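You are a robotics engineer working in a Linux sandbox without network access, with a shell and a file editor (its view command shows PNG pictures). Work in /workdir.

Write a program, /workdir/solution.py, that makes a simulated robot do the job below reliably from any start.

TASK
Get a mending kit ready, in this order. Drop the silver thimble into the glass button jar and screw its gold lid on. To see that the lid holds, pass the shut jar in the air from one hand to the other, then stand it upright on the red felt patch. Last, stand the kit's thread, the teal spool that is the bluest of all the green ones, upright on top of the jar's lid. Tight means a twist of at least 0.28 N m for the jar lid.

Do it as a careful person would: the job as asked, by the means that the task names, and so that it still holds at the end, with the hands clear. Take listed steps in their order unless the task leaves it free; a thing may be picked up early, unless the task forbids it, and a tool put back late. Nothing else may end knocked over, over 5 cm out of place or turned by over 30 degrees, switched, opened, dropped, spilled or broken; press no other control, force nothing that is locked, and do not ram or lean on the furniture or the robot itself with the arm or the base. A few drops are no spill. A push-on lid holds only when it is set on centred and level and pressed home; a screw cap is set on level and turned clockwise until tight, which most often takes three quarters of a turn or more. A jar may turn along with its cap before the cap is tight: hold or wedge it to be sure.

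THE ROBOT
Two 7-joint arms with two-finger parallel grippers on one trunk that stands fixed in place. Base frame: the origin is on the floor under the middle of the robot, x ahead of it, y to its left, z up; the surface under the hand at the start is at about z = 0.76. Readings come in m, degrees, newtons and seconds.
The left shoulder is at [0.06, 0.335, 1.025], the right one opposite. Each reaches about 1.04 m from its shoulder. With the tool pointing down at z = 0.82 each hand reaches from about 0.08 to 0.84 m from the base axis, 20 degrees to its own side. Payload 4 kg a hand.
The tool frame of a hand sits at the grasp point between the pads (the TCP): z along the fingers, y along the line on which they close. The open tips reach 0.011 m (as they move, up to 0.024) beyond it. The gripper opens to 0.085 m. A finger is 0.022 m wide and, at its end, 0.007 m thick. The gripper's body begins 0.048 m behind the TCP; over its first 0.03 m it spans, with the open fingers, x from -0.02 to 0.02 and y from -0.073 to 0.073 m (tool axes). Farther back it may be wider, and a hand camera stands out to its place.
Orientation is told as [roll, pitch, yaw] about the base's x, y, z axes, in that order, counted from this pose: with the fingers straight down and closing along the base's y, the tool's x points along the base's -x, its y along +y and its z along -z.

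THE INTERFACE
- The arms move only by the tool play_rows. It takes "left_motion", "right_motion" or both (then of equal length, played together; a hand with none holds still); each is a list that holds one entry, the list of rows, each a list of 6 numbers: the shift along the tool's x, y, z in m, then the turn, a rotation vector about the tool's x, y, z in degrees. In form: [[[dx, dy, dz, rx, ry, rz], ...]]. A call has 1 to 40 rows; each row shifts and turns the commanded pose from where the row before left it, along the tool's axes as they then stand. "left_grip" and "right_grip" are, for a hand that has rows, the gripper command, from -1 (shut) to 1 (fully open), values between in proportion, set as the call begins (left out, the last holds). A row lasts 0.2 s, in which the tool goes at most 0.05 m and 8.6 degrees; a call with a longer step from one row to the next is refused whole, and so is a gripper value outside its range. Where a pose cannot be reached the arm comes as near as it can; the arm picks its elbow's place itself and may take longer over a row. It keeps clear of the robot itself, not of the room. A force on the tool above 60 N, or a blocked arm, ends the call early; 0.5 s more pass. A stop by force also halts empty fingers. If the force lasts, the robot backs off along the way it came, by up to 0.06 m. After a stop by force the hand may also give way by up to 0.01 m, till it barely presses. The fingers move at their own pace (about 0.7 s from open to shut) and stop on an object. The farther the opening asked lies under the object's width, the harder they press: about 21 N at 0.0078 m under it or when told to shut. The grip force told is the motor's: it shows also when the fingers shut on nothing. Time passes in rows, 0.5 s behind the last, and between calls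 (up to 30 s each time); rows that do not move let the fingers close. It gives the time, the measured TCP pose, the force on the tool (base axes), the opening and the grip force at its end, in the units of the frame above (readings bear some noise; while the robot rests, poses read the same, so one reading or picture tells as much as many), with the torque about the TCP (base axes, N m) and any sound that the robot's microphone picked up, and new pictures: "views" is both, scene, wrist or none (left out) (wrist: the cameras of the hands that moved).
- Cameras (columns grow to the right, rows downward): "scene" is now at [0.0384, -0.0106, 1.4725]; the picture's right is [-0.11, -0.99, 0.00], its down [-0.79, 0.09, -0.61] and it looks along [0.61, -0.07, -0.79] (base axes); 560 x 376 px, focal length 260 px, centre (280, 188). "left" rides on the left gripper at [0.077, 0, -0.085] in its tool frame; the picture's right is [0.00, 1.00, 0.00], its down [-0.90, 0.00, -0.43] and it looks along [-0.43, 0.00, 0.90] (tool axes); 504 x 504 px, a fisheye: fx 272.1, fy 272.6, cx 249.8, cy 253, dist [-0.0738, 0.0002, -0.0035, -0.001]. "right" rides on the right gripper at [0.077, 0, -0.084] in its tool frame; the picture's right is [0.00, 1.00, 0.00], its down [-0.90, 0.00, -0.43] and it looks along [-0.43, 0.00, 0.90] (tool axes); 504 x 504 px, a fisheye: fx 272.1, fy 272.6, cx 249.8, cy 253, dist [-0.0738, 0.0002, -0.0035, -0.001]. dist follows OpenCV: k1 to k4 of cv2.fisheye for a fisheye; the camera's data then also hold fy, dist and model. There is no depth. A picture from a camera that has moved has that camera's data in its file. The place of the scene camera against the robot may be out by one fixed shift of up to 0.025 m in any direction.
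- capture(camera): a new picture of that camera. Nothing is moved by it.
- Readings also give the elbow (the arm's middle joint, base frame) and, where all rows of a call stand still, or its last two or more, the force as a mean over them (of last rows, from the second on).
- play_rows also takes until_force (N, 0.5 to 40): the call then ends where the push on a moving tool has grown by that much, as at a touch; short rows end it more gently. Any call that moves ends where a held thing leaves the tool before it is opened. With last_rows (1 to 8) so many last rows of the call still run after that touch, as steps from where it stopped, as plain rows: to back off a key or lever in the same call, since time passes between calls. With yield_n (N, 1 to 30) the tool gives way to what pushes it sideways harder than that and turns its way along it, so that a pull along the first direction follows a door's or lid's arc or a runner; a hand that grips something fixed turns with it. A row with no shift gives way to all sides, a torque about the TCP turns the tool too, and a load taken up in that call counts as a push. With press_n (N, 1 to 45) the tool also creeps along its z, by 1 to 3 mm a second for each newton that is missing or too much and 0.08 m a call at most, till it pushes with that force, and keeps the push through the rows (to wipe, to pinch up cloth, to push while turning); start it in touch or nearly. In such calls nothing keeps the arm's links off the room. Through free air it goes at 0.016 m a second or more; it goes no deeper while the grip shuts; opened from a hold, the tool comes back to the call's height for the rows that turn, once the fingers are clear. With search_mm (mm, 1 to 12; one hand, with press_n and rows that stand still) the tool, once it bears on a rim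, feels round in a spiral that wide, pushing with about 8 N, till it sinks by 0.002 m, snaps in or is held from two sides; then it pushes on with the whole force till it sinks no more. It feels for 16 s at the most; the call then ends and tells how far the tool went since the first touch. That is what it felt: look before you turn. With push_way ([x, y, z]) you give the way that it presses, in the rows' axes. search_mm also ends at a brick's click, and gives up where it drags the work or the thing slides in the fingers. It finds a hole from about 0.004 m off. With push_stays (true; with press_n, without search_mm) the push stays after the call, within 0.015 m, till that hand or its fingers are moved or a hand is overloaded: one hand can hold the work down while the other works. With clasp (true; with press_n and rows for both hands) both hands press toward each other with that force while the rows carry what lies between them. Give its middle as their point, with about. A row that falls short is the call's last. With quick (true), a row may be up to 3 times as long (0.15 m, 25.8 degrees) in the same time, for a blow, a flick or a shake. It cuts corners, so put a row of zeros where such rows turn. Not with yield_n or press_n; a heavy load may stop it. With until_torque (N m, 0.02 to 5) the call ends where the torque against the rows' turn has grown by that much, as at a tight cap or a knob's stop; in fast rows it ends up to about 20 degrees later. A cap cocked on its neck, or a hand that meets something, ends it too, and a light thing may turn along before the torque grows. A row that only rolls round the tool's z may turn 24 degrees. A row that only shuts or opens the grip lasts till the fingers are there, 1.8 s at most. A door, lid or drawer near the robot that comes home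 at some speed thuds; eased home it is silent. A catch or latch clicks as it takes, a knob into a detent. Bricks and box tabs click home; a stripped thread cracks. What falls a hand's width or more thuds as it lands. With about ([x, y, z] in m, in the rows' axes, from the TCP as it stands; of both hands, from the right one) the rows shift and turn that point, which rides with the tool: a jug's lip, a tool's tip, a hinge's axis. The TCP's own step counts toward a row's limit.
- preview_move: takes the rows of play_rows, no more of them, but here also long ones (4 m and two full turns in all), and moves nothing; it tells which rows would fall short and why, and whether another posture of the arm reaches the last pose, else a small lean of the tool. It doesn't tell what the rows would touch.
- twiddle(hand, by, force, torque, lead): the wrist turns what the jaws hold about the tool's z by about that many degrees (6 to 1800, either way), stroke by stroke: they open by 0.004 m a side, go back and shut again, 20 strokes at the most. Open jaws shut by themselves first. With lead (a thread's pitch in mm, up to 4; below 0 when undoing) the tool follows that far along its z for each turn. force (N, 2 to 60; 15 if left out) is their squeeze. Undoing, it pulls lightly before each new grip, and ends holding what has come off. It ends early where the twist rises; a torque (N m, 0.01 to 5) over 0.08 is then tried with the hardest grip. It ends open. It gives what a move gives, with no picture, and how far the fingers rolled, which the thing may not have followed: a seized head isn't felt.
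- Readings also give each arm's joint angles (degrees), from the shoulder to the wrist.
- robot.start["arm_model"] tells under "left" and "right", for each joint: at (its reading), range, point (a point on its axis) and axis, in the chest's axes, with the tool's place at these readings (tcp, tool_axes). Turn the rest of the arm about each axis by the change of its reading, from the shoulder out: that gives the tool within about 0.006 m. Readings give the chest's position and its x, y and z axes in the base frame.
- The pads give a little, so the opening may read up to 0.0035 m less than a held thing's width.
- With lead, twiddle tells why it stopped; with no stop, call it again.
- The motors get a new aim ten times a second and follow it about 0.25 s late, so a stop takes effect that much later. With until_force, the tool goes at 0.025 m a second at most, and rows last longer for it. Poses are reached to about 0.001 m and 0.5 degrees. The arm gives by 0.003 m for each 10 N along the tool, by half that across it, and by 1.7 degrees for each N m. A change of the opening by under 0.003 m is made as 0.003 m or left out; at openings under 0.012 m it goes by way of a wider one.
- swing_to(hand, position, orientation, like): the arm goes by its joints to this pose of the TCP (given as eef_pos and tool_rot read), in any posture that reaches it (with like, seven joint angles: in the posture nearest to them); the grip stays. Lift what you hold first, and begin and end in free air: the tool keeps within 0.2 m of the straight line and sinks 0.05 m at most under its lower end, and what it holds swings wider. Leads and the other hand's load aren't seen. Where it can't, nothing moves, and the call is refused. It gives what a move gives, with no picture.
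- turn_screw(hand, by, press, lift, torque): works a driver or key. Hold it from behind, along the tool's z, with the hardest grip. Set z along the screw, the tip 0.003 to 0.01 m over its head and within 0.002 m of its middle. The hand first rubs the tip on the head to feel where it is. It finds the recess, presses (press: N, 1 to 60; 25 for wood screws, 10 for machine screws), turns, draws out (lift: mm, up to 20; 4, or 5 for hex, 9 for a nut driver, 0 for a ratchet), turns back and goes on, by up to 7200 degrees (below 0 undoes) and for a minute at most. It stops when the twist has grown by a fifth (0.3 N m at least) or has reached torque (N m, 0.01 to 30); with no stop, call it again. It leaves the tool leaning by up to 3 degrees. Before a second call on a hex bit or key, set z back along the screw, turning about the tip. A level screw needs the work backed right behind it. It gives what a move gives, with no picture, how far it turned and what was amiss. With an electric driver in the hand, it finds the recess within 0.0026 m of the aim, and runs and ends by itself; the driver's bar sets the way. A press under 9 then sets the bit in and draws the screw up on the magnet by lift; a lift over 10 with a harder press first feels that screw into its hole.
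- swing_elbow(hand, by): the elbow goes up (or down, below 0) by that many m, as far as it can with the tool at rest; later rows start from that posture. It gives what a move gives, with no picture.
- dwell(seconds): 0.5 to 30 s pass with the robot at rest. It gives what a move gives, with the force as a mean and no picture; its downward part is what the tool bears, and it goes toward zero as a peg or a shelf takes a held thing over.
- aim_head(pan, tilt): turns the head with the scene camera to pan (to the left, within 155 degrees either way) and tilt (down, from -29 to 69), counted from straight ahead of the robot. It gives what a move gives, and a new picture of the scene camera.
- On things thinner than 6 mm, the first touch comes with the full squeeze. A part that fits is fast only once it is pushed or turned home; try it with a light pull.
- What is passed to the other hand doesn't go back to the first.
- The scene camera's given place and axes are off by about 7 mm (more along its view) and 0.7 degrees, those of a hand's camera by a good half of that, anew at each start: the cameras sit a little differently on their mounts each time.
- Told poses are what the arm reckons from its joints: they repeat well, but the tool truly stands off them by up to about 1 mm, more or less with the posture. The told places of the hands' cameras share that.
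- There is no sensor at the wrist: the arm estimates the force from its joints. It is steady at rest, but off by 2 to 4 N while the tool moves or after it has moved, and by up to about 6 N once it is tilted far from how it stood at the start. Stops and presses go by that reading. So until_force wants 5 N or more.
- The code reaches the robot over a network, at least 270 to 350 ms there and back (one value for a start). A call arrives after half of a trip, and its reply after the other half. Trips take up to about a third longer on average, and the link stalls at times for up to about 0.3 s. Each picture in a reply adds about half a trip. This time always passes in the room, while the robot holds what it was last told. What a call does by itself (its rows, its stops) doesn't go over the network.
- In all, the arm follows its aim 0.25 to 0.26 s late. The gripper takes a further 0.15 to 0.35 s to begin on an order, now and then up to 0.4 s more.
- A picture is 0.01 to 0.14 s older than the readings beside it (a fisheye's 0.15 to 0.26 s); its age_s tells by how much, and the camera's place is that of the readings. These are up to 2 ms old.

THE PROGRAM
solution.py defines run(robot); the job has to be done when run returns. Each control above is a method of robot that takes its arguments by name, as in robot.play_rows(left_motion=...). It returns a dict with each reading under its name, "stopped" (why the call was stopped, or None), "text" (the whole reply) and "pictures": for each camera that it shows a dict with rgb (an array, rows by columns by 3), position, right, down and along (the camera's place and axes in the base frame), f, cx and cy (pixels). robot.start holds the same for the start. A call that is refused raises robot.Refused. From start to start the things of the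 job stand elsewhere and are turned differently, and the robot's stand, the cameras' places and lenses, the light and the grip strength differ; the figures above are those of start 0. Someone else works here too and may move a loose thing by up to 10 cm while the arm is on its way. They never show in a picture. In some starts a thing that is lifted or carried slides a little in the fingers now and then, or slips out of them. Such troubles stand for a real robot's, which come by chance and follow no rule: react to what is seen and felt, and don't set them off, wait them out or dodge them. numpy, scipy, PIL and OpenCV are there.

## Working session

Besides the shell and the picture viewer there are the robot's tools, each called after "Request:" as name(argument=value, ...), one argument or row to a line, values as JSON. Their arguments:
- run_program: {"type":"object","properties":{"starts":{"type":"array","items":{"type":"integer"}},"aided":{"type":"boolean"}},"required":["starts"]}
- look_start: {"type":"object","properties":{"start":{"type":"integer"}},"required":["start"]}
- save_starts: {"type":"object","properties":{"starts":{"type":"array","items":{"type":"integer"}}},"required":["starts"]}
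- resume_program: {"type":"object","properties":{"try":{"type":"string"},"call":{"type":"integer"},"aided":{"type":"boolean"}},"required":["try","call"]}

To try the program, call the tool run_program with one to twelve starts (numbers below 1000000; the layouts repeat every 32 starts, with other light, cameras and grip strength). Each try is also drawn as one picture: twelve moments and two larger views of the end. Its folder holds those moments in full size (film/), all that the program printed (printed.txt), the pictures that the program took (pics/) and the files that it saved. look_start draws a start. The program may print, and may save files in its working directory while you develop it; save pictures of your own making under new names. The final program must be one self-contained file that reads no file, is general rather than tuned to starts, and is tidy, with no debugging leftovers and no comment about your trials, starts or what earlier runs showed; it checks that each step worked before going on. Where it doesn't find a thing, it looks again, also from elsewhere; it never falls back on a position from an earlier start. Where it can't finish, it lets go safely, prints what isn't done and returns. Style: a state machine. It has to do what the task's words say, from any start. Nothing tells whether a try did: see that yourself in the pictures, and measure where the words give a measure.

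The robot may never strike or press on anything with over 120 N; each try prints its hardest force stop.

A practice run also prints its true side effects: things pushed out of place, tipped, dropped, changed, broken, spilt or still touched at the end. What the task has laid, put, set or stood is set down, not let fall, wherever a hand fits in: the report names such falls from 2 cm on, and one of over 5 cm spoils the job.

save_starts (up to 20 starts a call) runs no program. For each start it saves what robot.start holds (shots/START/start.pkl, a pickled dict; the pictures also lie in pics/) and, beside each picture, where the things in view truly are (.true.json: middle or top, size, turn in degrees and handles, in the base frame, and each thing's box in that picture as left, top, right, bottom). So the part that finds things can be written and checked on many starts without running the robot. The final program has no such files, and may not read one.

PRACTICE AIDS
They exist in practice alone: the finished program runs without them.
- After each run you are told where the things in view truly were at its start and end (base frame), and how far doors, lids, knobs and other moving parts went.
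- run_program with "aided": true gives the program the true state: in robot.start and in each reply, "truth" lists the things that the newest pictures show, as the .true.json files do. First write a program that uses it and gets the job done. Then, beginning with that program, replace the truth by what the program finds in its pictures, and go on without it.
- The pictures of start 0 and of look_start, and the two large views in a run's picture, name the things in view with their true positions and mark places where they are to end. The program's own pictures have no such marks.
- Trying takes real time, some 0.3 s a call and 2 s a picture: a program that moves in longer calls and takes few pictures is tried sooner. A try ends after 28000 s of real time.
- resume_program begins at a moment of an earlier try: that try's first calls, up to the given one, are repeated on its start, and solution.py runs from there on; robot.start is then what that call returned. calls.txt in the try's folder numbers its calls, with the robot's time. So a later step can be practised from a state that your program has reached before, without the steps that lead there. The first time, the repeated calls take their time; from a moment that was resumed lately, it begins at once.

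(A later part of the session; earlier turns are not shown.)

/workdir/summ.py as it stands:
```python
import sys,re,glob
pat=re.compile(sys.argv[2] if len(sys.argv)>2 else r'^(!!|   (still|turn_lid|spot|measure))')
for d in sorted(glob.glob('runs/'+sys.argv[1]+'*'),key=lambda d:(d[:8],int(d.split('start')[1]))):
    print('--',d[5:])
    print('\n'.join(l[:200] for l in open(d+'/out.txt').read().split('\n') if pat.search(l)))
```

Request:
run_program(
  starts=[21,22,23,24,25,26,27,28,29,30,31,32],
  aided=true,
)

```text
start 21: the program ran to its end; ended at 374 s after 161 calls; force stops 0; side effects: none; picture: runs/014_start21/film.png
truly, at the start (base frame, m): thimble middle [0.59, 0.283, 0.771], turned -28.0 degrees; button jar middle [0.501, -0.033, 0.809], turned 39.0 degrees; felt patch middle [0.439, 0.486, 0.761], turned -119.0 degrees; thread spool middle [0.858, 0.089, 0.778], turned 31.0 degrees; jar lid middle [0.47, -0.15, 0.767], turned -90.0 degrees; button middle [0.49, -0.042, 0.769], turned -161.0 degrees; button middle [0.499, -0.019, 0.769], turned 159.0 degrees; button middle [0.514, -0.038, 0.769], turned -121.0 degrees
truly, at the end (base frame, m): thimble middle [0.449, 0.488, 0.785], turned -25.0 degrees; button jar middle [0.446, 0.479, 0.812], turned 75.0 degrees; felt patch middle [0.439, 0.486, 0.761], turned -119.0 degrees; thread spool middle [0.447, 0.477, 0.892], turned 14.0 degrees; jar lid middle [0.446, 0.479, 0.857], turned 45.0 degrees; button middle [0.442, 0.465, 0.772], turned -124.0 degrees; button middle [0.46, 0.483, 0.772], turned -85.0 degrees; button middle [0.456, 0.47, 0.769], turned 156.0 degrees; button middle [0.436, 0.489, 0.772], turned -164.0 degrees; button middle [0.433, 0.476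, 0.769], turned 115.0 degrees; button middle [0.45, 0.493, 0.769], turned 75.0 degrees; stitch length dial middle [0.744, 0.601, 0.978], turned to -20.0 degrees (shut -60.0, open 60.0); tailors chalk middle [0.652, -0.319, 0.763], turned -70.0 degrees; felt patch middle [0.67, 0.435, 0.761], turned -85.0 degrees; lint roller middle [0.719, 0.346, 0.785], turned 1.0 degrees; handwheel middle [0.805, 0.531, 0.975], turned to -0.0 degrees (shut 0.0, open 360.0)
truly, parts that move: stitch length dial turns from -60 (shut) to 60 (open) degrees: -20 at the start, -20 to -20 on the way, -20 at the end; handwheel turns from 0 (shut) to 360 (open) degrees: -0 at the start, -0 to -0 on the way, -0 at the end; stitch pattern dial turns from -60 (shut) to 60 (open) degrees: -60 at the start, -60 to -60 on the way, -60 at the end; bobbin winder shaft turns from 0 (shut) to 360 (open) degrees: 0 at the start, 0 to 0 on the way, 0 at the end; bobbin winder lever slides from 0 (shut) to 20 (open) mm: 0 at the start, 0 to 0 on the way, 0 at the end; power switch slides from 0 (shut) to 22 (open) mm: 0 at the start, 0 to 0 on the way, 0 at the end; lint roller drum turns from 0 (shut) to 360 (open) degrees: 0 at the start, 0 to 0 on the way, 0 at the end
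# 17 drop_thimble: the thimble slipped out of the fingers
# 82 The lid is tight at 0.50 N m after 274 degrees.
# 87 pass_jar: the jar slipped out of the fingers
# 161 The mending kit is ready.

start 22: the program ran to its end; ended at 304 s after 133 calls; force stops 0; side effects: none; picture: runs/014_start22/film.png
truly, at the start (base frame, m): thimble middle [0.458, 0.096, 0.771], turned -178.0 degrees; button jar middle [0.427, 0.028, 0.809], turned -143.0 degrees; felt patch middle [0.434, 0.34, 0.761], turned 170.0 degrees; thread spool middle [0.858, 0.039, 0.778], turned 31.0 degrees; jar lid middle [0.47, -0.2, 0.767], turned -90.0 degrees; button middle [0.414, 0.033, 0.769], turned 57.0 degrees; button middle [0.438, 0.036, 0.769], turned 17.0 degrees; button middle [0.429, 0.014, 0.769], turned -23.0 degrees; button middle [0.44, 0.022, 0.766], turned -103.0 degrees; button middle [0.647, -0.212, 0.766], turned -90.0 degrees; moss green thread spool middle [0.668, 0.178, 0.775], turned 34.0 degrees; button middle [0.658, -0.239, 0.766], turned -40.0 degrees; button middle [0.649, -0.287, 0.766], turned 10.0 degrees; button tray middle [0.67, -0.25, 0.769], turned -87.0 degrees; lint roller middle [0.719, 0.296, 0.785], turned 1.0 degrees; button middle [0.689, -0.216, 0.766], turned 60.0 degrees
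truly, at the end (base frame, m): thimble middle [0.423, 0.341, 0.785], turned -89.0 degrees; button jar middle [0.434, 0.341, 0.812], turned -118.0 degrees; felt patch middle [0.434, 0.34, 0.761], turned 170.0 degrees; thread spool middle [0.434, 0.341, 0.892], turned -13.0 degrees; jar lid middle [0.434, 0.341, 0.857], turned 12.0 degrees; button middle [0.439, 0.353, 0.772], turned 42.0 degrees; button middle [0.447, 0.341, 0.769], turned -78.0 degrees; button middle [0.426, 0.352, 0.769], turned -38.0 degrees; button middle [0.443, 0.327, 0.772], turned -3.0 degrees; button middle [0.419, 0.34, 0.772], turned 83.0 degrees; button middle [0.427, 0.329, 0.769], turned -118.0 degrees; stitch length dial middle [0.744, 0.551, 0.978], turned to -20.0 degrees (shut -60.0, open 60.0); tailors chalk middle [0.652, -0.37, 0.763], turned -70.0 degrees; felt patch middle [0.671, 0.385, 0.761], turned -85.0 degrees; handwheel middle [0.805, 0.481, 0.975], turned to -0.0 degrees (shut 0.0, open 360.0); button middle [0.649, -0.287, 0.766], turned 10.0 degrees
truly, parts that move: stitch length dial turns from -60 (shut) to 60 (open) degrees: -20 at the start, -20 to -20 on the way, -20 at the end; stitch pattern dial turns from -60 (shut) to 60 (open) degrees: -60 at the start, -60 to -60 on the way, -60 at the end; handwheel turns from 0 (shut) to 360 (open) degrees: -0 at the start, -0 to -0 on the way, -0 at the end; bobbin winder shaft turns from 0 (shut) to 360 (open) degrees: 0 at the start, 0 to 0 on the way, 0 at the end; power switch slides from 0 (shut) to 22 (open) mm: 0 at the start, 0 to 0 on the way, 0 at the end; speed slider slides from 0 (shut) to 40 (open) mm: 0 at the start, 0 to 0 on the way, 0 at the end; lint roller drum turns from 0 (shut) to 360 (open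) degrees: 0 at the start, 0 to 0 on the way, 0 at the end; snap press lever turns from 0 (shut) to 32 (open) degrees: -0 at the start, -0 to -0 on the way, -0 at the end
# 77 The lid is tight at 0.59 N m after 266 degrees.
# 133 The mending kit is ready.

start 23: the program ran to its end; ended at 284 s after 133 calls; force stops 0; side effects: none; picture: runs/014_start23/film.png
truly, at the start (base frame, m): thimble middle [0.503, 0.056, 0.771], turned 148.0 degrees; button jar middle [0.383, -0.114, 0.809], turned 138.0 degrees; felt patch middle [0.384, 0.079, 0.761], turned 149.0 degrees; thread spool middle [0.858, 0.039, 0.778], turned 31.0 degrees; jar lid middle [0.47, -0.2, 0.767], turned -90.0 degrees; button middle [0.393, -0.123, 0.769], turned -62.0 degrees; button middle [0.38, -0.128, 0.766], turned 178.0 degrees; button middle [0.37, -0.118, 0.769], turned -102.0 degrees; button middle [0.649, -0.287, 0.766], turned 10.0 degrees; button middle [0.396, -0.11, 0.766], turned -142.0 degrees; button middle [0.386, -0.101, 0.769], turned -22.0 degrees; tailors chalk middle [0.652, -0.37, 0.763], turned -70.0 degrees; button middle [0.373, -0.105, 0.766], turned 138.0 degrees; button middle [0.658, -0.239, 0.766], turned -40.0 degrees; button middle [0.647, -0.212, 0.766], turned -90.0 degrees; snap press lever middle [0.862, -0.31, 1.07], turned to -0.0 degrees (shut 0.0, open 32.0)
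truly, at the end (base frame, m): thimble middle [0.38, 0.078, 0.785], turned 121.0 degrees; button jar middle [0.381, 0.077, 0.812], turned 131.0 degrees; felt patch middle [0.384, 0.079, 0.761], turned 149.0 degrees; thread spool middle [0.381, 0.074, 0.892], turned 30.0 degrees; jar lid middle [0.381, 0.077, 0.857], turned -19.0 degrees; stitch length dial middle [0.744, 0.551, 0.978], turned to -20.0 degrees (shut -60.0, open 60.0); tailors chalk middle [0.652, -0.37, 0.763], turned -70.0 degrees; felt patch middle [0.671, 0.385, 0.761], turned -85.0 degrees; handwheel middle [0.805, 0.481, 0.975], turned to -0.0 degrees (shut 0.0, open 360.0); button middle [0.649, -0.287, 0.766], turned 10.0 degrees; lint roller middle [0.719, 0.296, 0.785], turned 1.0 degrees; button middle [0.692, -0.288, 0.766], turned 160.0 degrees; button middle [0.674, -0.262, 0.766], turned 110.0 degrees; button middle [0.658, -0.239, 0.766], turned -40.0 degrees; button tray middle [0.67, -0.25, 0.769], turned -87.0 degrees; button middle [0.647, -0.212, 0.766], turned -90.0 degrees
truly, parts that move: snap press lever turns from 0 (shut) to 32 (open) degrees: -0 at the start, -0 to -0 on the way, -0 at the end; stitch length dial turns from -60 (shut) to 60 (open) degrees: -20 at the start, -20 to -20 on the way, -20 at the end; stitch pattern dial turns from -60 (shut) to 60 (open) degrees: -60 at the start, -60 to -60 on the way, -60 at the end; handwheel turns from 0 (shut) to 360 (open) degrees: -0 at the start, -0 to -0 on the way, -0 at the end; bobbin winder lever slides from 0 (shut) to 20 (open) mm: 0 at the start, 0 to 0 on the way, 0 at the end; power switch slides from 0 (shut) to 22 (open) mm: 0 at the start, 0 to 0 on the way, 0 at the end; speed slider slides from 0 (shut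) to 40 (open) mm: 0 at the start, 0 to 0 on the way, 0 at the end; lint roller drum turns from 0 (shut) to 360 (open) degrees: 0 at the start, 0 to 0 on the way, 0 at the end
# 71 The lid is tight at 0.44 N m after 264 degrees.
# 105 fetch_spool: the spool slipped out of the fingers
# 133 The mending kit is ready.

start 24: the program ran to its end; ended at 285 s after 127 calls; force stops 0; side effects: none; picture: runs/014_start24/film.png
truly, at the start (base frame, m): thimble middle [0.345, 0.027, 0.771], turned -118.0 degrees; button jar middle [0.541, -0.016, 0.809], turned 12.0 degrees; felt patch middle [0.499, 0.444, 0.761], turned 109.0 degrees; thread spool middle [0.808, 0.089, 0.778], turned 31.0 degrees; jar lid middle [0.42, -0.15, 0.767], turned -90.0 degrees; button middle [0.527, -0.019, 0.769], turned 172.0 degrees; button middle [0.55, -0.026, 0.769], turned -148.0 degrees; button middle [0.597, -0.162, 0.766], turned -90.0 degrees; button middle [0.545, -0.003, 0.769], turned 132.0 degrees; button middle [0.608, -0.189, 0.766], turned -40.0 degrees; button middle [0.599, -0.237, 0.766], turned 10.0 degrees; button tray middle [0.62, -0.2, 0.769], turned -87.0 degrees; button middle [0.624, -0.212, 0.766], turned 110.0 degrees; button middle [0.639, -0.166, 0.766], turned 60.0 degrees; moss green thread spool middle [0.618, 0.228, 0.775], turned 34.0 degrees; button middle [0.642, -0.238, 0.766], turned 160.0 degrees
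truly, at the end (base frame, m): thimble middle [0.485, 0.447, 0.785], turned -83.0 degrees; button jar middle [0.5, 0.444, 0.812], turned 34.0 degrees; felt patch middle [0.499, 0.444, 0.761], turned 109.0 degrees; thread spool middle [0.501, 0.444, 0.892], turned 16.0 degrees; jar lid middle [0.5, 0.444, 0.857], turned 35.0 degrees; button middle [0.489, 0.436, 0.772], turned -166.0 degrees; button middle [0.515, 0.437, 0.772], turned -126.0 degrees; button middle [0.499, 0.458, 0.772], turned 153.0 degrees; button middle [0.501, 0.43, 0.769], turned 114.0 degrees; button middle [0.488, 0.45, 0.769], turned 74.0 degrees; button middle [0.512, 0.452, 0.769], turned 34.0 degrees; stitch length dial middle [0.694, 0.601, 0.978], turned to -20.0 degrees (shut -60.0, open 60.0); handwheel middle [0.755, 0.531, 0.975], turned to -0.0 degrees (shut 0.0, open 360.0); lint roller middle [0.669, 0.346, 0.785], turned 1.0 degrees; felt patch middle [0.621, 0.435, 0.761], turned -85.0 degrees; tailors chalk middle [0.602, -0.319, 0.763], turned -70.0 degrees
truly, parts that move: stitch length dial turns from -60 (shut) to 60 (open) degrees: -20 at the start, -20 to -20 on the way, -20 at the end; handwheel turns from 0 (shut) to 360 (open) degrees: -0 at the start, -0 to -0 on the way, -0 at the end; stitch pattern dial turns from -60 (shut) to 60 (open) degrees: -60 at the start, -60 to -60 on the way, -60 at the end; bobbin winder lever slides from 0 (shut) to 20 (open) mm: 0 at the start, 0 to 0 on the way, 0 at the end; power switch slides from 0 (shut) to 22 (open) mm: 0 at the start, 0 to 0 on the way, 0 at the end; lint roller drum turns from 0 (shut) to 360 (open) degrees: 0 at the start, 0 to 0 on the way, 0 at the end
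# 70 The lid is tight at 0.90 N m after 275 degrees.
# 127 The mending kit is ready.

start 25: the program ran to its end; ended at 297 s after 129 calls; force stops 0; side effects: none; picture: runs/014_start25/film.png
truly, at the start (base frame, m): thimble middle [0.622, -0.023, 0.771], turned -98.0 degrees; button jar middle [0.493, 0.1, 0.809], turned -3.0 degrees; felt patch middle [0.564, 0.446, 0.761], turned 149.0 degrees; thread spool middle [0.908, 0.089, 0.778], turned 31.0 degrees; jar lid middle [0.52, -0.15, 0.767], turned -90.0 degrees; button middle [0.499, 0.088, 0.769], turned -163.0 degrees; button middle [0.479, 0.101, 0.769], turned 157.0 degrees; button middle [0.501, 0.111, 0.769], turned 117.0 degrees; button middle [0.487, 0.112, 0.766], turned 37.0 degrees; button middle [0.697, -0.162, 0.766], turned -90.0 degrees; button middle [0.708, -0.189, 0.766], turned -40.0 degrees; button middle [0.699, -0.237, 0.766], turned 10.0 degrees; button tray middle [0.72, -0.2, 0.769], turned -87.0 degrees; button middle [0.724, -0.212, 0.766], turned 110.0 degrees; button middle [0.739, -0.166, 0.766], turned 60.0 degrees; button middle [0.742, -0.238, 0.766], turned 160.0 degrees
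truly, at the end (base frame, m): thimble middle [0.559, 0.447, 0.785], turned -16.0 degrees; button jar middle [0.565, 0.447, 0.812], turned 41.0 degrees; felt patch middle [0.564, 0.446, 0.761], turned 149.0 degrees; thread spool middle [0.565, 0.446, 0.892], turned 4.0 degrees; jar lid middle [0.565, 0.447, 0.857], turned 39.0 degrees; button middle [0.555, 0.438, 0.772], turned -159.0 degrees; button middle [0.552, 0.452, 0.769], turned 82.0 degrees; button middle [0.562, 0.461, 0.772], turned 162.0 degrees; button middle [0.579, 0.443, 0.772], turned -119.0 degrees; button middle [0.576, 0.457, 0.769], turned 41.0 degrees; tailors chalk middle [0.702, -0.32, 0.763], turned -70.0 degrees; felt patch middle [0.721, 0.435, 0.761], turned -85.0 degrees; stitch length dial middle [0.794, 0.601, 0.978], turned to -20.0 degrees (shut -60.0, open 60.0); lint roller middle [0.769, 0.346, 0.785], turned 1.0 degrees; stitch pattern dial middle [0.794, 0.601, 0.895], turned to -60.0 degrees (shut -60.0, open 60.0); button middle [0.699, -0.237, 0.766], turned 10.0 degrees
truly, parts that move: stitch length dial turns from -60 (shut) to 60 (open) degrees: -20 at the start, -20 to -20 on the way, -20 at the end; stitch pattern dial turns from -60 (shut) to 60 (open) degrees: -60 at the start, -60 to -60 on the way, -60 at the end; handwheel turns from 0 (shut) to 360 (open) degrees: -0 at the start, -0 to -0 on the way, -0 at the end; power switch slides from 0 (shut) to 22 (open) mm: 0 at the start, 0 to 0 on the way, 0 at the end; lint roller drum turns from 0 (shut) to 360 (open) degrees: 0 at the start, 0 to 0 on the way, 0 at the end
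# 71 The lid is tight at 0.52 N m after 268 degrees.
# 129 The mending kit is ready.

start 26: the program ran to its end; ended at 289 s after 132 calls; force stops 0; side effects: none; picture: runs/014_start26/film.png
truly, at the start (base frame, m): thimble middle [0.575, -0.12, 0.771], turned -156.0 degrees; button jar middle [0.427, -0.104, 0.809], turned 128.0 degrees; felt patch middle [0.58, 0.41, 0.761], turned 64.0 degrees; thread spool middle [0.908, 0.039, 0.778], turned 31.0 degrees; jar lid middle [0.52, -0.2, 0.767], turned -90.0 degrees; button middle [0.436, -0.115, 0.769], turned -72.0 degrees; button middle [0.413, -0.106, 0.769], turned -112.0 degrees; button middle [0.432, -0.091, 0.769], turned -32.0 degrees
truly, at the end (base frame, m): thimble middle [0.584, 0.409, 0.785], turned -90.0 degrees; button jar middle [0.581, 0.41, 0.812], turned 177.0 degrees; felt patch middle [0.58, 0.41, 0.761], turned 64.0 degrees; thread spool middle [0.581, 0.41, 0.892], turned 3.0 degrees; jar lid middle [0.581, 0.41, 0.857], turned 36.0 degrees; button middle [0.575, 0.422, 0.772], turned 17.0 degrees; button middle [0.574, 0.398, 0.772], turned -62.0 degrees; button middle [0.568, 0.41, 0.769], turned 177.0 degrees; button middle [0.596, 0.409, 0.772], turned -22.0 degrees; button middle [0.589, 0.421, 0.769], turned -103.0 degrees; stitch length dial middle [0.794, 0.551, 0.978], turned to -20.0 degrees (shut -60.0, open 60.0); tailors chalk middle [0.702, -0.37, 0.763], turned -70.0 degrees; felt patch middle [0.721, 0.385, 0.761], turned -85.0 degrees; stitch pattern dial middle [0.794, 0.551, 0.895], turned to -60.0 degrees (shut -60.0, open 60.0); button middle [0.699, -0.287, 0.766], turned 10.0 degrees; handwheel middle [0.855, 0.481, 0.975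], turned to -0.0 degrees (shut 0.0, open 360.0)
truly, parts that move: stitch length dial turns from -60 (shut) to 60 (open) degrees: -20 at the start, -20 to -20 on the way, -20 at the end; stitch pattern dial turns from -60 (shut) to 60 (open) degrees: -60 at the start, -60 to -60 on the way, -60 at the end; handwheel turns from 0 (shut) to 360 (open) degrees: -0 at the start, -0 to -0 on the way, -0 at the end; bobbin winder shaft turns from 0 (shut) to 360 (open) degrees: 0 at the start, 0 to 0 on the way, 0 at the end; power switch slides from 0 (shut) to 22 (open) mm: 0 at the start, 0 to 0 on the way, 0 at the end; bobbin winder lever slides from 0 (shut) to 20 (open) mm: 0 at the start, 0 to 0 on the way, 0 at the end; lint roller drum turns from 0 (shut) to 360 (open) degrees: 0 at the start, 0 to 0 on the way, 0 at the end; accessory drawer slides from 0 (shut) to 65 (open) mm: 0 at the start, 0 to 0 on the way, 0 at the end
# 75 The lid is tight at 1.02 N m after 276 degrees.
# 132 The mending kit is ready.

start 27: the program ran to its end; ended at 283 s after 123 calls; force stops 0; side effects: none; picture: runs/014_start27/film.png
truly, at the start (base frame, m): thimble middle [0.488, -0.158, 0.771], turned -150.0 degrees; button jar middle [0.565, -0.159, 0.809], turned -28.0 degrees; felt patch middle [0.413, 0.215, 0.761], turned -178.0 degrees; thread spool middle [0.908, -0.011, 0.778], turned 31.0 degrees; jar lid middle [0.52, -0.25, 0.767], turned -90.0 degrees; button middle [0.577, -0.152, 0.769], turned 92.0 degrees
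truly, at the end (base frame, m): thimble middle [0.393, 0.216, 0.784], turned 124.0 degrees; button jar middle [0.412, 0.214, 0.812], turned -69.0 degrees; felt patch middle [0.413, 0.215, 0.761], turned -178.0 degrees; thread spool middle [0.412, 0.213, 0.892], turned -51.0 degrees; jar lid middle [0.412, 0.214, 0.857], turned 40.0 degrees; stitch length dial middle [0.794, 0.501, 0.978], turned to -20.0 degrees (shut -60.0, open 60.0); button middle [0.409, 0.227, 0.772], turned 92.0 degrees; button middle [0.422, 0.225, 0.769], turned -28.0 degrees; button middle [0.428, 0.212, 0.772], turned 52.0 degrees; tailors chalk middle [0.702, -0.42, 0.763], turned -70.0 degrees; stitch pattern dial middle [0.794, 0.501, 0.895], turned to -60.0 degrees (shut -60.0, open 60.0); button middle [0.4, 0.216, 0.769], turned 12.0 degrees; button middle [0.699, -0.337, 0.766], turned 10.0 degrees; button middle [0.406, 0.203, 0.772], turned 132.0 degrees; button middle [0.419, 0.201, 0.769], turned -68.0 degrees; felt patch middle [0.721, 0.335, 0.761], turned -85.0 degrees
truly, parts that move: stitch length dial turns from -60 (shut) to 60 (open) degrees: -20 at the start, -20 to -20 on the way, -20 at the end; stitch pattern dial turns from -60 (shut) to 60 (open) degrees: -60 at the start, -60 to -60 on the way, -60 at the end; bobbin winder shaft turns from 0 (shut) to 360 (open) degrees: 0 at the start, 0 to 0 on the way, 0 at the end; power switch slides from 0 (shut) to 22 (open) mm: 0 at the start, 0 to 0 on the way, 0 at the end; bobbin winder lever slides from 0 (shut) to 20 (open) mm: 0 at the start, 0 to 0 on the way, 0 at the end; handwheel turns from 0 (shut) to 360 (open) degrees: -0 at the start, -0 to -0 on the way, -0 at the end; speed slider slides from 0 (shut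) to 40 (open) mm: 0 at the start, 0 to 0 on the way, 0 at the end; snap press lever turns from 0 (shut) to 32 (open) degrees: -0 at the start, -0 to -0 on the way, -0 at the end
# 65 The lid is tight at 0.63 N m after 272 degrees.
# 123 The mending kit is ready.

start 28: the program ran to its end; ended at 324 s after 142 calls; force stops 0; side effects: none; picture: runs/014_start28/film.png
truly, at the start (base frame, m): thimble middle [0.39, 0.213, 0.771], turned -153.0 degrees; button jar middle [0.619, 0.019, 0.809], turned 35.0 degrees; felt patch middle [0.427, 0.48, 0.761], turned 38.0 degrees; thread spool middle [0.908, 0.089, 0.778], turned 31.0 degrees; jar lid middle [0.52, -0.15, 0.767], turned -90.0 degrees; button middle [0.608, 0.011, 0.769], turned -165.0 degrees; button middle [0.632, 0.013, 0.769], turned -125.0 degrees; button middle [0.618, 0.033, 0.769], turned 155.0 degrees; button middle [0.697, -0.162, 0.766], turned -90.0 degrees; button middle [0.708, -0.189, 0.766], turned -40.0 degrees; button middle [0.699, -0.237, 0.766], turned 10.0 degrees
truly, at the end (base frame, m): thimble middle [0.425, 0.484, 0.785], turned -110.0 degrees; button jar middle [0.425, 0.482, 0.812], turned 37.0 degrees; felt patch middle [0.427, 0.48, 0.761], turned 38.0 degrees; thread spool middle [0.426, 0.481, 0.892], turned -8.0 degrees; jar lid middle [0.425, 0.482, 0.857], turned 21.0 degrees; button middle [0.438, 0.477, 0.772], turned -123.0 degrees; button middle [0.427, 0.469, 0.769], turned 117.0 degrees; button middle [0.414, 0.474, 0.772], turned -163.0 degrees; button middle [0.436, 0.491, 0.769], turned 37.0 degrees; button middle [0.423, 0.496, 0.772], turned 157.0 degrees; button middle [0.412, 0.488, 0.769], turned 77.0 degrees;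 tailors chalk middle [0.702, -0.32, 0.763], turned -70.0 degrees; felt patch middle [0.721, 0.435, 0.761], turned -85.0 degrees; stitch length dial middle [0.794, 0.601, 0.978], turned to -20.0 degrees (shut -60.0, open 60.0); lint roller middle [0.769, 0.346, 0.785], turned 1.0 degrees; stitch pattern dial middle [0.794, 0.601, 0.895], turned to -60.0 degrees (shut -60.0, open 60.0)
truly, parts that move: stitch length dial turns from -60 (shut) to 60 (open) degrees: -20 at the start, -20 to -20 on the way, -20 at the end; stitch pattern dial turns from -60 (shut) to 60 (open) degrees: -60 at the start, -60 to -60 on the way, -60 at the end; handwheel turns from 0 (shut) to 360 (open) degrees: -0 at the start, -0 to -0 on the way, -0 at the end; bobbin winder shaft turns from 0 (shut) to 360 (open) degrees: 0 at the start, 0 to 0 on the way, 0 at the end; power switch slides from 0 (shut) to 22 (open) mm: 0 at the start, 0 to 0 on the way, 0 at the end
# 86 The lid is tight at 0.60 N m after 276 degrees.
# 142 The mending kit is ready.

start 29: the program ran to its end; ended at 325 s after 147 calls; force stops 0; side effects: none; picture: runs/014_start29/film.png
truly, at the start (base frame, m): thimble middle [0.497, 0.076, 0.771], turned 106.0 degrees; button jar middle [0.421, -0.243, 0.809], turned 65.0 degrees; felt patch middle [0.445, 0.276, 0.761], turned -79.0 degrees; thread spool middle [0.908, -0.011, 0.778], turned 31.0 degrees; jar lid middle [0.52, -0.25, 0.767], turned -90.0 degrees; button middle [0.415, -0.256, 0.769], turned -135.0 degrees; button middle [0.413, -0.232, 0.769], turned -175.0 degrees; button middle [0.435, -0.242, 0.769], turned -95.0 degrees; button middle [0.427, -0.231, 0.766], turned 65.0 degrees
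truly, at the end (base frame, m): thimble middle [0.448, 0.282, 0.785], turned 78.0 degrees; button jar middle [0.445, 0.278, 0.812], turned 50.0 degrees; felt patch middle [0.445, 0.276, 0.761], turned -79.0 degrees; thread spool middle [0.445, 0.277, 0.892], turned -22.0 degrees; jar lid middle [0.445, 0.278, 0.857], turned 7.0 degrees; button middle [0.44, 0.291, 0.772], turned 170.0 degrees; button middle [0.453, 0.288, 0.769], turned 50.0 degrees; button middle [0.458, 0.275, 0.772], turned -110.0 degrees; button middle [0.431, 0.28, 0.769], turned 90.0 degrees; button middle [0.436, 0.267, 0.772], turned -150.0 degrees; button middle [0.449, 0.265, 0.769], turned 130.0 degrees; stitch length dial middle [0.794, 0.501, 0.978], turned to -20.0 degrees (shut -60.0, open 60.0); tailors chalk middle [0.702, -0.42, 0.763], turned -70.0 degrees; stitch pattern dial middle [0.794, 0.501, 0.895], turned to -60.0 degrees (shut -60.0, open 60.0); button middle [0.699, -0.337, 0.766], turned 10.0 degrees; felt patch middle [0.721, 0.335, 0.761], turned -85.0 degrees
truly, parts that move: stitch length dial turns from -60 (shut) to 60 (open) degrees: -20 at the start, -20 to -20 on the way, -20 at the end; stitch pattern dial turns from -60 (shut) to 60 (open) degrees: -60 at the start, -60 to -60 on the way, -60 at the end; bobbin winder shaft turns from 0 (shut) to 360 (open) degrees: 0 at the start, 0 to 0 on the way, 0 at the end; power switch slides from 0 (shut) to 22 (open) mm: 0 at the start, 0 to 0 on the way, 0 at the end; bobbin winder lever slides from 0 (shut) to 20 (open) mm: 0 at the start, 0 to 0 on the way, 0 at the end; handwheel turns from 0 (shut) to 360 (open) degrees: -0 at the start, -0 to -0 on the way, -0 at the end; lint roller drum turns from 0 (shut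) to 360 (open) degrees: 0 at the start, 0 to 0 on the way, 0 at the end
# 19 drop_thimble: the thimble slipped out of the fingers
# 90 The lid is tight at 1.21 N m after 276 degrees.
# 147 The mending kit is ready.

start 30: the program ran to its end; ended at 284 s after 124 calls; force stops 0; side effects: none; picture: runs/014_start30/film.png
truly, at the start (base frame, m): thimble middle [0.53, 0.049, 0.771], turned 91.0 degrees; button jar middle [0.517, -0.022, 0.809], turned 45.0 degrees; felt patch middle [0.474, 0.296, 0.761], turned -160.0 degrees; thread spool middle [0.908, 0.039, 0.778], turned 31.0 degrees; jar lid middle [0.52, -0.2, 0.767], turned -90.0 degrees; button middle [0.507, -0.032, 0.769], turned -155.0 degrees; button middle [0.513, -0.009, 0.769], turned 165.0 degrees; button middle [0.53, -0.026, 0.769], turned -115.0 degrees
truly, at the end (base frame, m): thimble middle [0.461, 0.299, 0.785], turned 116.0 degrees; button jar middle [0.472, 0.295, 0.812], turned 52.0 degrees; felt patch middle [0.474, 0.296, 0.761], turned -160.0 degrees; thread spool middle [0.474, 0.293, 0.892], turned -28.0 degrees; jar lid middle [0.472, 0.295, 0.857], turned -3.0 degrees; button middle [0.466, 0.308, 0.772], turned 172.0 degrees; button middle [0.48, 0.306, 0.769], turned 52.0 degrees; button middle [0.485, 0.293, 0.772], turned -108.0 degrees; button middle [0.458, 0.297, 0.769], turned 92.0 degrees; button middle [0.463, 0.284, 0.772], turned -148.0 degrees; button middle [0.477, 0.282, 0.769], turned 132.0 degrees; stitch length dial middle [0.794, 0.551, 0.978], turned to -20.0 degrees (shut -60.0, open 60.0); tailors chalk middle [0.702, -0.37, 0.763], turned -70.0 degrees; felt patch middle [0.721, 0.385, 0.761], turned -85.0 degrees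; stitch pattern dial middle [0.794, 0.551, 0.895], turned to -60.0 degrees (shut -60.0, open 60.0); button middle [0.699, -0.287, 0.766], turned 10.0 degrees
truly, parts that move: stitch length dial turns from -60 (shut) to 60 (open) degrees: -20 at the start, -20 to -20 on the way, -20 at the end; stitch pattern dial turns from -60 (shut) to 60 (open) degrees: -60 at the start, -60 to -60 on the way, -60 at the end; handwheel turns from 0 (shut) to 360 (open) degrees: -0 at the start, -0 to -0 on the way, -0 at the end; bobbin winder shaft turns from 0 (shut) to 360 (open) degrees: 0 at the start, 0 to 0 on the way, 0 at the end; power switch slides from 0 (shut) to 22 (open) mm: 0 at the start, 0 to 0 on the way, 0 at the end; bobbin winder lever slides from 0 (shut) to 20 (open) mm: 0 at the start, 0 to 0 on the way, 0 at the end; speed slider slides from 0 (shut) to 40 (open) mm: 0 at the start, 0 to 0 on the way, 0 at the end; lint roller drum turns from 0 (shut) to 360 (open) degrees: 0 at the start, 0 to 0 on the way, 0 at the end
# 67 The lid is tight at 0.52 N m after 285 degrees.
# 124 The mending kit is ready.

start 31: the program ran to its end; ended at 306 s after 137 calls; force stops 0; side effects: none; picture: runs/014_start31/film.png
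truly, at the start (base frame, m): thimble middle [0.414, 0.046, 0.771], turned 116.0 degrees; button jar middle [0.407, 0.136, 0.809], turned -65.0 degrees; felt patch middle [0.493, 0.49, 0.761], turned -47.0 degrees; thread spool middle [0.858, 0.089, 0.778], turned 31.0 degrees; jar lid middle [0.47, -0.15, 0.767], turned -90.0 degrees; stitch length dial middle [0.744, 0.601, 0.978], turned to -20.0 degrees (shut -60.0, open 60.0); button middle [0.399, 0.125, 0.769], turned 135.0 degrees; lint roller middle [0.719, 0.346, 0.785], turned 1.0 degrees; button middle [0.413, 0.123, 0.766], turned -65.0 degrees; handwheel middle [0.805, 0.531, 0.975], turned to -0.0 degrees (shut 0.0, open 360.0); button middle [0.421, 0.135, 0.769], turned 55.0 degrees; felt patch middle [0.671, 0.435, 0.761], turned -85.0 degrees; button middle [0.401, 0.148, 0.769], turned 95.0 degrees; bobbin winder shaft middle [0.795, 0.59, 1.039], turned to 0.0 degrees (shut 0.0, open 360.0); button middle [0.415, 0.147, 0.766], turned -25.0 degrees; stitch pattern dial middle [0.744, 0.601, 0.895], turned to -60.0 degrees (shut -60.0, open 60.0)
truly, at the end (base frame, m): thimble middle [0.497, 0.48, 0.785], turned 169.0 degrees; button jar middle [0.494, 0.489, 0.812], turned -8.0 degrees; felt patch middle [0.493, 0.49, 0.761], turned -47.0 degrees; thread spool middle [0.497, 0.487, 0.892], turned 7.0 degrees; jar lid middle [0.494, 0.489, 0.857], turned 47.0 degrees; button middle [0.5, 0.475, 0.772], turned -169.0 degrees; button middle [0.481, 0.491, 0.772], turned 152.0 degrees; button middle [0.486, 0.478, 0.769], turned 72.0 degrees; button middle [0.503, 0.5, 0.772], turned 112.0 degrees; button middle [0.508, 0.487, 0.769], turned -8.0 degrees; button middle [0.489, 0.502, 0.769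], turned 32.0 degrees; stitch length dial middle [0.744, 0.601, 0.978], turned to -20.0 degrees (shut -60.0, open 60.0); felt patch middle [0.671, 0.435, 0.761], turned -85.0 degrees; tailors chalk middle [0.652, -0.32, 0.763], turned -70.0 degrees; lint roller middle [0.719, 0.346, 0.785], turned 1.0 degrees; handwheel middle [0.805, 0.531, 0.975], turned to -0.0 degrees (shut 0.0, open 360.0)
truly, parts that move: stitch length dial turns from -60 (shut) to 60 (open) degrees: -20 at the start, -20 to -20 on the way, -20 at the end; handwheel turns from 0 (shut) to 360 (open) degrees: -0 at the start, -0 to -0 on the way, -0 at the end; bobbin winder shaft turns from 0 (shut) to 360 (open) degrees: 0 at the start, 0 to 0 on the way, 0 at the end; stitch pattern dial turns from -60 (shut) to 60 (open) degrees: -60 at the start, -60 to -60 on the way, -60 at the end; power switch slides from 0 (shut) to 22 (open) mm: 0 at the start, 0 to 0 on the way, 0 at the end; lint roller drum turns from 0 (shut) to 360 (open) degrees: 0 at the start, 0 to 0 on the way, 0 at the end
# 81 The lid is tight at 0.52 N m after 272 degrees.
# 137 The mending kit is ready.

start 32: the program ran to its end; ended at 274 s after 124 calls; force stops 0; side effects: none; picture: runs/014_start32/film.png
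truly, at the start (base frame, m): thimble middle [0.43, -0.006, 0.771], turned 147.0 degrees; button jar middle [0.606, 0.101, 0.809], turned 63.0 degrees; felt patch middle [0.552, 0.223, 0.761], turned -32.0 degrees; thread spool middle [0.858, 0.089, 0.778], turned 31.0 degrees; jar lid middle [0.47, -0.15, 0.767], turned -90.0 degrees
truly, at the end (base frame, m): thimble middle [0.553, 0.233, 0.785], turned -178.0 degrees; button jar middle [0.552, 0.224, 0.812], turned 56.0 degrees; felt patch middle [0.552, 0.223, 0.761], turned -32.0 degrees; thread spool middle [0.552, 0.222, 0.892], turned -20.0 degrees; jar lid middle [0.552, 0.224, 0.857], turned 26.0 degrees; button middle [0.546, 0.237, 0.772], turned 176.0 degrees; felt patch middle [0.67, 0.435, 0.761], turned -85.0 degrees; tailors chalk middle [0.652, -0.319, 0.763], turned -70.0 degrees; button middle [0.56, 0.236, 0.769], turned 56.0 degrees; lint roller middle [0.719, 0.346, 0.785], turned 1.0 degrees; button middle [0.538, 0.226, 0.769], turned 96.0 degrees; button middle [0.566, 0.224, 0.772], turned -105.0 degrees; button middle [0.544, 0.213, 0.772], turned -145.0 degrees; handwheel middle [0.805, 0.531, 0.975], turned to -0.0 degrees (shut 0.0, open 360.0); button middle [0.558, 0.212, 0.769], turned 136.0 degrees; button middle [0.649, -0.237, 0.766], turned 10.0 degrees
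truly, parts that move: stitch length dial turns from -60 (shut) to 60 (open) degrees: -20 at the start, -20 to -20 on the way, -20 at the end; handwheel turns from 0 (shut) to 360 (open) degrees: -0 at the start, -0 to -0 on the way, -0 at the end; stitch pattern dial turns from -60 (shut) to 60 (open) degrees: -60 at the start, -60 to -60 on the way, -60 at the end; bobbin winder shaft turns from 0 (shut) to 360 (open) degrees: 0 at the start, 0 to 0 on the way, 0 at the end; power switch slides from 0 (shut) to 22 (open) mm: 0 at the start, 0 to 0 on the way, 0 at the end; bobbin winder lever slides from 0 (shut) to 20 (open) mm: 0 at the start, 0 to 0 on the way, 0 at the end; lint roller drum turns from 0 (shut) to 360 (open) degrees: 0 at the start, 0 to 0 on the way, 0 at the end; snap press lever turns from 0 (shut) to 32 (open) degrees: -0 at the start, -0 to -0 on the way, -0 at the end
# 67 The lid is tight at 0.44 N m after 265 degrees.
# 124 The mending kit is ready.
```

```bash
cd /workdir; awk '/^== pass_jar/,/^== fetch_spool/' runs/014_start21/out.txt | sed 's/ q\[[^]]*\]//' | cut -c1-200 | head -90
```

```text
== pass_jar
83 l play_ t177.3 [0.4991, -0.031, 0.8051] F[-2.1, -0.4, -0.1] Tz0.22 w0.0851 0.1 {'left_grip': 1.0} 
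84 l play_ t179.2 [0.4789, 0.0499, 0.8246] F[-1.6, 0.3, 1.9] Tz0.22 w0.0851 0.1  
85 r play_ t181.7 [0.5006, -0.0334, 0.8689] F[-0.6, -1.5, 0.8] Tz0.08 w0.0685 0.0  
86 r play_ t183.8 [0.5005, -0.0334, 0.8692] F[-0.9, -2.5, 2.9] Tz0.13 w0.0538 22.1 {'right_grip': -1.0} 
87 r play_ t185.7 [0.5009, -0.0332, 0.9238] F[1.3, -1.8, 0.3] Tz0.13 w0.0288 2.1  ['stopped in row 5 (right hand): the held thing left the tool; the commanded pose is now the measured one']
      ~thimble [0.509, -0.028, 0.782] y-61.0 t0
!! pass_jar: the jar slipped out of the fingers
== recover
88 r dwell t188.5 [0.5009, -0.0334, 0.9237] F[1.0, -0.7, 1.4] Tz0.09 w0.0 16.5 {'seconds': 2} 
89 r play_ t189.9 [0.5009, -0.0334, 0.9237] F[1.1, -0.6, 1.5] Tz0.07 w0.016 0.1 {'right_grip': -0.6235294117647059} 
90 r play_ t191.8 [0.5006, -0.0328, 1.0088] F[0.6, -1.4, 1.2] Tz0.06 w0.016 0.1  
91 r play_ t195.2 [0.49, -0.4196, 1.0303] F[1.1, -0.4, 2.2] Tz0.06 w0.0851 0.1 {'right_grip': 1.0} 
92 l play_ t196.2 [0.4788, 0.0495, 0.8242] F[-2.0, 0.4, 1.1] Tz0.28 w0.0851 0.0 {'left_grip': 1.0} 
93 l play_ t198.0 [0.4583, 0.1301, 0.8432] F[-0.9, -0.1, -0.1] Tz0.02 w0.0851 0.1  
94 l play_ t200.7 [0.5495, 0.1186, 1.021] F[-2.2, -0.6, 0.7] Tz0.31 w0.0851 0.1  
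95 l swing t209.2 [0.4702, 0.2007, 1.08] F[-0.5, 0.4, 1.8] Tz-0.08 w0.0851 0.0  
96 l play_ t211.4 [0.4896, 0.4201, 1.0309] F[0.5, -0.1, -0.3] Tz-0.05 w0.0851 0.1 {'left_grip': 1.0} 
== pass_jar
97 r aim_h t212.8 [0.4901, -0.4197, 1.0304] F[-2.0, -1.1, 0.5] Tz0.16 w0.0851 0.1 {'pan': 0, 'tilt': 50} 
98 r play_ t216.2 [0.4987, 0.0001, 1.0186] F[0.1, -1.1, 2.2] Tz-0.02 w0.0851 0.1  
99 LOOK right
100 r play_ t220.4 [0.4896, -0.4206, 1.0282] F[-0.3, -0.3, 1.6] Tz0.08 w0.0851 0.2 {'right_grip': 1.0} 
   agree True jar [ 0.5025 -0.033   0.809 ] ax0 s0.96 err[ 0.5 -0.   0. ] of [([0.48, -0.04], 1.0), ([0.71, -0.3], 0.57), ([0.5, -0.03], 0.96)]
101 l play_ t223.0 [0.4708, 0.1995, 1.079] F[-0.7, 0.2, -0.6] Tz0.01 w0.0851 0.0  
102 l swing t232.3 [0.5502, 0.1198, 1.0202] F[-1.5, -0.1, 0.4] Tz0.25 w0.0851 0.1  
103 l play_ t234.7 [0.4788, 0.0509, 0.8447] F[-1.5, 0.2, 0.8] Tz0.16 w0.0851 0.0 {'left_grip': 1.0} 
104 LOOK left
   spot jar [ 0.4987 -0.0225  0.809 ] ax0 s0.71 err[-3.3 10.5  0. ]
105 r play_ t238.8 [0.4992, -0.0212, 0.8989] F[1.8, -1.2, 2.0] Tz0.12 w0.0685 0.1 {'right_grip': 0.6000000000000001} 
106 r play_ t239.8 [0.4987, -0.0231, 0.8698] F[-0.7, -1.2, 0.7] Tz0.01 w0.0685 0.1  
107 r play_ t240.8 [0.4982, -0.0223, 0.8685] F[0.7, -1.5, -0.7] Tz0.03 w0.0685 0.0  
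108 r play_ t242.9 [0.4984, -0.0223, 0.8687] F[-0.1, -1.4, -0.3] Tz0.01 w0.0538 22.5 {'right_grip': -1.0} 
      ~thimble [0.511, -0.027, 0.782] y-61.0 t0
      ~button jar [0.504, -0.033, 0.809] y40.0 t0
      ~jar lid [0.504, -0.033, 0.854] y9.0 t0
109 r play_ t244.7 [0.4989, -0.0232, 0.9236] F[-1.4, -1.2, -0.4] Tz-0.02 w0.0538 22.4  
      ~thimble [0.511, -0.028, 0.837] y-61.0 t0
      ~button jar [0.504, -0.033, 0.864] y40.0 t0
      ~jar lid [0.504, -0.033, 0.909] y9.0 t0
110 l play_ t247.2 [0.4986, -0.0228, 0.8595] F[-2.1, 0.8, 1.2] Tz0.23 w0.0851 0.1  
111 l play_ t249.3 [0.4995, -0.0215, 0.8597] F[1.4, 1.4, 0.8] Tz0.15 w0.0634 22.7 {'left_grip': -1.0} 
      ~button jar [0.503, -0.034, 0.864] y39.0 t0
      ~jar lid [0.503, -0.034, 0.909] y9.0 t0
112 r play_ t251.1 [0.4981, -0.0223, 0.9234] F[1.0, -1.7, 0.5] Tz0.15 w0.0755 0.1 {'right_grip': 0.7647058823529409} 
      ~thimble [0.509, -0.03, 0.836] y-61.0 t0
      ~button jar [0.502, -0.035, 0.863] y39.0 t0
      ~jar lid [0.502, -0.035, 0.908] y9.0 t0
113 r play_ t252.9 [0.4987, -0.0231, 1.0082] F[-0.8, -0.4, 1.2] Tz0.09 w0.0755 0.1  
114 r play_ t256.4 [0.4903, -0.4203, 1.0295] F[0.8, 0.0, 1.3] Tz-0.08 w0.0851 0.0 {'right_grip': 1.0} 
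== stand_jar
115 l play_ t263.8 [0.4358, 0.487, 0.8214] F[-1.8, 0.8, 0.1] Tz0.05 w0.0634 22.6  
      ~thimble [0.448, 0.488, 0.798] y-25.0 t0
      ~button jar [0.446, 0.479, 0.825] y75.0 t0
      ~jar lid [0.446, 0.479, 0.87] y45.0 t0
116 l play_ t265.9 [0.4363, 0.4869, 0.8079] F[-2.3, -0.8, -0.2] Tz0.32 w0.0634 22.7 {'until_force': 6} ["stopped in row 6 (left hand): the force on the tool changed by as much as was asked; the comman
      ~thimble [0.449, 0.488, 0.785] y-25.0 t0
      ~button jar [0.446, 0.479, 0.812] y75.0 t0
      ~jar lid [0.446, 0.479, 0.857] y45.0 t0
117 l play_ t267.3 [0.4363, 0.4869, 0.8079] F[-2.3, -0.7, -0.3] Tz0.32 w0.0848 0.0 {'left_grip': 1.0} 
118 l play_ t269.1 [0.3718, 0.5401, 0.8271] F[-2.0, -1.1, -0.2] Tz0.24 w0.0848 0.2  
== check_jar
119 l play_ t270.3 [0.3717, 0.5393, 0.8872] F[-2.6, -0.5, 0.4] Tz0.16 w0.0848 0.1  
120 LOOK left
   spot jar [0.4435 0.482  0.809 ] ax0 s0.60 err[-2.5  3.  -3. ]
   spot patch [0.4388 0.4866 0.7615] ax152L s0.80 err[-0.2  0.6  0.5]
== fetch_spool
```

```bash
cd /workdir && python3 summ.py 014 'turn_lid' | tr '\n' ' ' | sed 's/-- /\n/g; s/   turn_lid //g; s/00000[0-9]*//g; s/99999[0-9]*//g; s/turned //g'; echo; for s in 21 29; do grep -B3 -A3 'thimble slipped' runs/014_start$s/out.txt | sed 's/ q\[[^]]*\]//' | cut -c1-200; grep 'agree.*thimble\|spot thimble\|~thimble' runs/014_start$s/out.txt | cut -c1-200 | head -14; done;  grep -B3 -A3 'spool slipped' runs/014_start23/out.txt | sed 's/ q\[[^]]*\]//' | cut -c1-200
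```

```text
014_start21 (False, -0.02) 90 (False, 0.09) 180 (True, -0.22) 260 (False, 0.5) 274 
014_start22 (False, 0.03) 60 (False, 0.0) 120 (False, -0.06) 180 (False, 0.08) 240 (True, -0.13) 252 (False, 0.59) 266 
014_start23 (False, 0.04) 70 (False, 0.1) 140 (False, 0.08) 210 (True, -0.15) 250 (False, 0.44) 264 
014_start24 (False, 0.0) 90 (False, 0.1) 180 (True, -0.38) 263 (True, 0.03) 272 (False, 0.9) 275 
014_start25 (False, 0.05) 75 (False, 0.02) 150 (False, 0.04) 225 (True, -0.31) 253 (False, 0.52) 268 
014_start26 (False, -0.06) 80 (False, -0.18) 160 (False, 0.08) 240 (True, -0.32) 262 (True, 0.13) 272 (False, 1.02) 276 
014_start27 (False, 0.02) 90 (False, 0.08) 180 (True, -0.09) 258 (False, 0.63) 272 
014_start28 (False, 0.04) 75 (False, 0.07) 149 (False, 0.06) 225 (True, -0.37) 258 (True, 0.14) 271 (False, 0.6) 276 
014_start29 (False, 0.04) 90 (False, 0.05) 180 (False, 0.52) 269 (True, 0.0) 273 (False, 1.21) 276 
014_start30 (False, -0.06) 90 (False, 0.06) 180 (False, 0.32) 270 (False, 0.52) 285 
014_start31 (False, 0.0) 50 (False, 0.03) 100 (False, 0.00) 150 (False, 0.03) 200 (False, 0.16) 249 (True, -0.16) 258 (False, 0.52) 272 
014_start32 (False, -0.02) 90 (False, 0.05) 180 (True, -0.18) 250 (False, 0.44) 265 
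== drop_thimble
17 l play_ t41.1 [0.4985, 0.1156, 0.925] F[0.7, 1.5, -0.4] Tz-0.01 w0.0 18.5  ['heard: thud', 'stopped in row 7 (left hand): the held thing left the tool; the commanded pose is now the measured one']
      ~thimble [0.524, 0.163, 0.772] y-44.0 t0
!! drop_thimble: the thimble slipped out of the fingers
== recover
18 r dwell t43.9 [0.4898, -0.4199, 1.0302] F[0.5, 1.6, 2.1] Tz0.08 w0.0851 0.1 {'seconds': 2} 
19 r play_ t45.0 [0.4898, -0.4199, 1.0302] F[0.5, 1.7, 2.1] Tz0.07 w0.0851 0.0 {'right_grip': 1.0} 
   agree True thimble [0.5874 0.2831 0.771 ] ax0 s1.00 err[-2.6  0.1  0. ] of [([0.59, 0.28], 1.0), ([0.62, 0.34], 0.58), ([0.91, 0.35], 0.84), ([0.94, 0.3], 0.85), ([0.96, 0.34], 0.85), ([0.59, 0.28]
   spot thimble [0.5892 0.2827 0.771 ] ax0 s0.91 err[-0.8 -0.3  0. ]
      ~thimble [0.59, 0.284, 0.905] y-28.0 t1
      ~thimble [0.524, 0.163, 0.772] y-44.0 t0
   agree True thimble [0.5215 0.1639 0.771 ] ax0 s1.00 err[-2.5  0.9  0. ] of [([0.87, 0.34], 0.88), ([0.9, 0.28], 0.9), ([0.5, 0.15], 0.78), ([0.92, 0.33], 0.98), ([0.81, -0.15], 0.74), ([0.52, 0.16]
   spot thimble [0.5227 0.1631 0.771 ] ax0 s0.95 err[-1.3  0.1  0. ]
      ~thimble [0.523, 0.164, 0.904] y-43.0 t2
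      ~thimble [0.441, 0.012, 0.908] y-63.0 t1
      ~thimble [0.5, -0.031, 0.872] y-63.0 t2
      ~thimble [0.507, -0.028, 0.782] y-61.0 t0
      ~thimble [0.509, -0.028, 0.782] y-61.0 t0
      ~thimble [0.511, -0.027, 0.782] y-61.0 t0
      ~thimble [0.511, -0.028, 0.837] y-61.0 t0
      ~thimble [0.509, -0.03, 0.836] y-61.0 t0
== drop_thimble
19 r play_ t45.1 [0.4414, -0.047, 0.9251] F[-0.8, 1.9, -1.1] Tz-0.12 w0.0 23.4  ['heard: thud', 'stopped in row 6 (right hand): the held thing left the tool; the commanded pose is now the measured one
      ~thimble [0.46, -0.002, 0.776] y104.0 t1
!! drop_thimble: the thimble slipped out of the fingers
== recover
20 r dwell t47.9 [0.4411, -0.0473, 0.9252] F[1.0, 1.5, -0.7] Tz-0.11 w0.0 23.3 {'seconds': 2} 
      ~thimble [0.46, -0.002, 0.771] y104.0 t0
   agree True thimble [0.4989 0.085  0.7683] ax76L s0.88 err[ 1.9  9.  -2.7] of [([0.5, 0.08], 0.88), ([0.94, 0.25], 0.85), ([0.99, 0.24], 0.84), ([0.49, 0.07], 1.0), ([0.98, 0.19], 0.9), ([0.78, 0.53
   spot thimble [0.4967 0.0772 0.771 ] ax0 s0.96 err[-0.3  1.2  0. ]
      ~thimble [0.497, 0.076, 0.771] y112.0 t1
      ~thimble [0.497, 0.077, 0.904] y111.0 t1
      ~thimble [0.46, -0.002, 0.776] y104.0 t1
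      ~thimble [0.46, -0.002, 0.771] y104.0 t0
   agree True thimble [ 4.603e-01 -6.000e-04  7.710e-01] ax0 s1.00 err[0.3 1.4 0. ] of [([0.95, 0.25], 1.0), ([0.46, 0.0], 0.8), ([0.98, 0.2], 1.0), ([1.0, 0.24], 0.93), ([0.78, 0.52], 0.75), ([0.46, 
   spot thimble [ 4.606e-01 -7.000e-04  7.710e-01] ax0 s0.99 err[0.6 1.3 0. ]
      ~thimble [0.459, -0.001, 0.905] y105.0 t2
      ~thimble [0.345, -0.262, 0.908] y81.0 t1
      ~thimble [0.42, -0.242, 0.872] y80.0 t1
      ~thimble [0.423, -0.238, 0.782] y93.0 t0
      ~thimble [0.422, -0.237, 0.782] y89.0 t0
      ~thimble [0.422, -0.238, 0.782] y92.0 t0
      ~thread spool [0.812, 0.01, 0.909] y31.0 t90
105 r play_ t227.7 [0.5411, -0.0774, 0.9242] F[0.8, 0.7, -0.8] Tz-0.09 w0.0423 1.2  ['heard: thud', 'stopped in row 14 (right hand): the held thing left the tool; the commanded pose is now the measure
      ~thread spool [0.533, -0.063, 0.778] y-1.0 t90
!! fetch_spool: the spool slipped out of the fingers
== recover
106 r dwell t230.5 [0.5412, -0.0775, 0.9243] F[0.4, -0.1, -0.9] Tz-0.16 w0.0 26.0 {'seconds': 2} 
107 r play_ t232.1 [0.5412, -0.0775, 0.9243] F[0.4, -0.2, -0.9] Tz-0.16 w0.0161 0.0 {'right_grip': -0.6235294117647059} 
```

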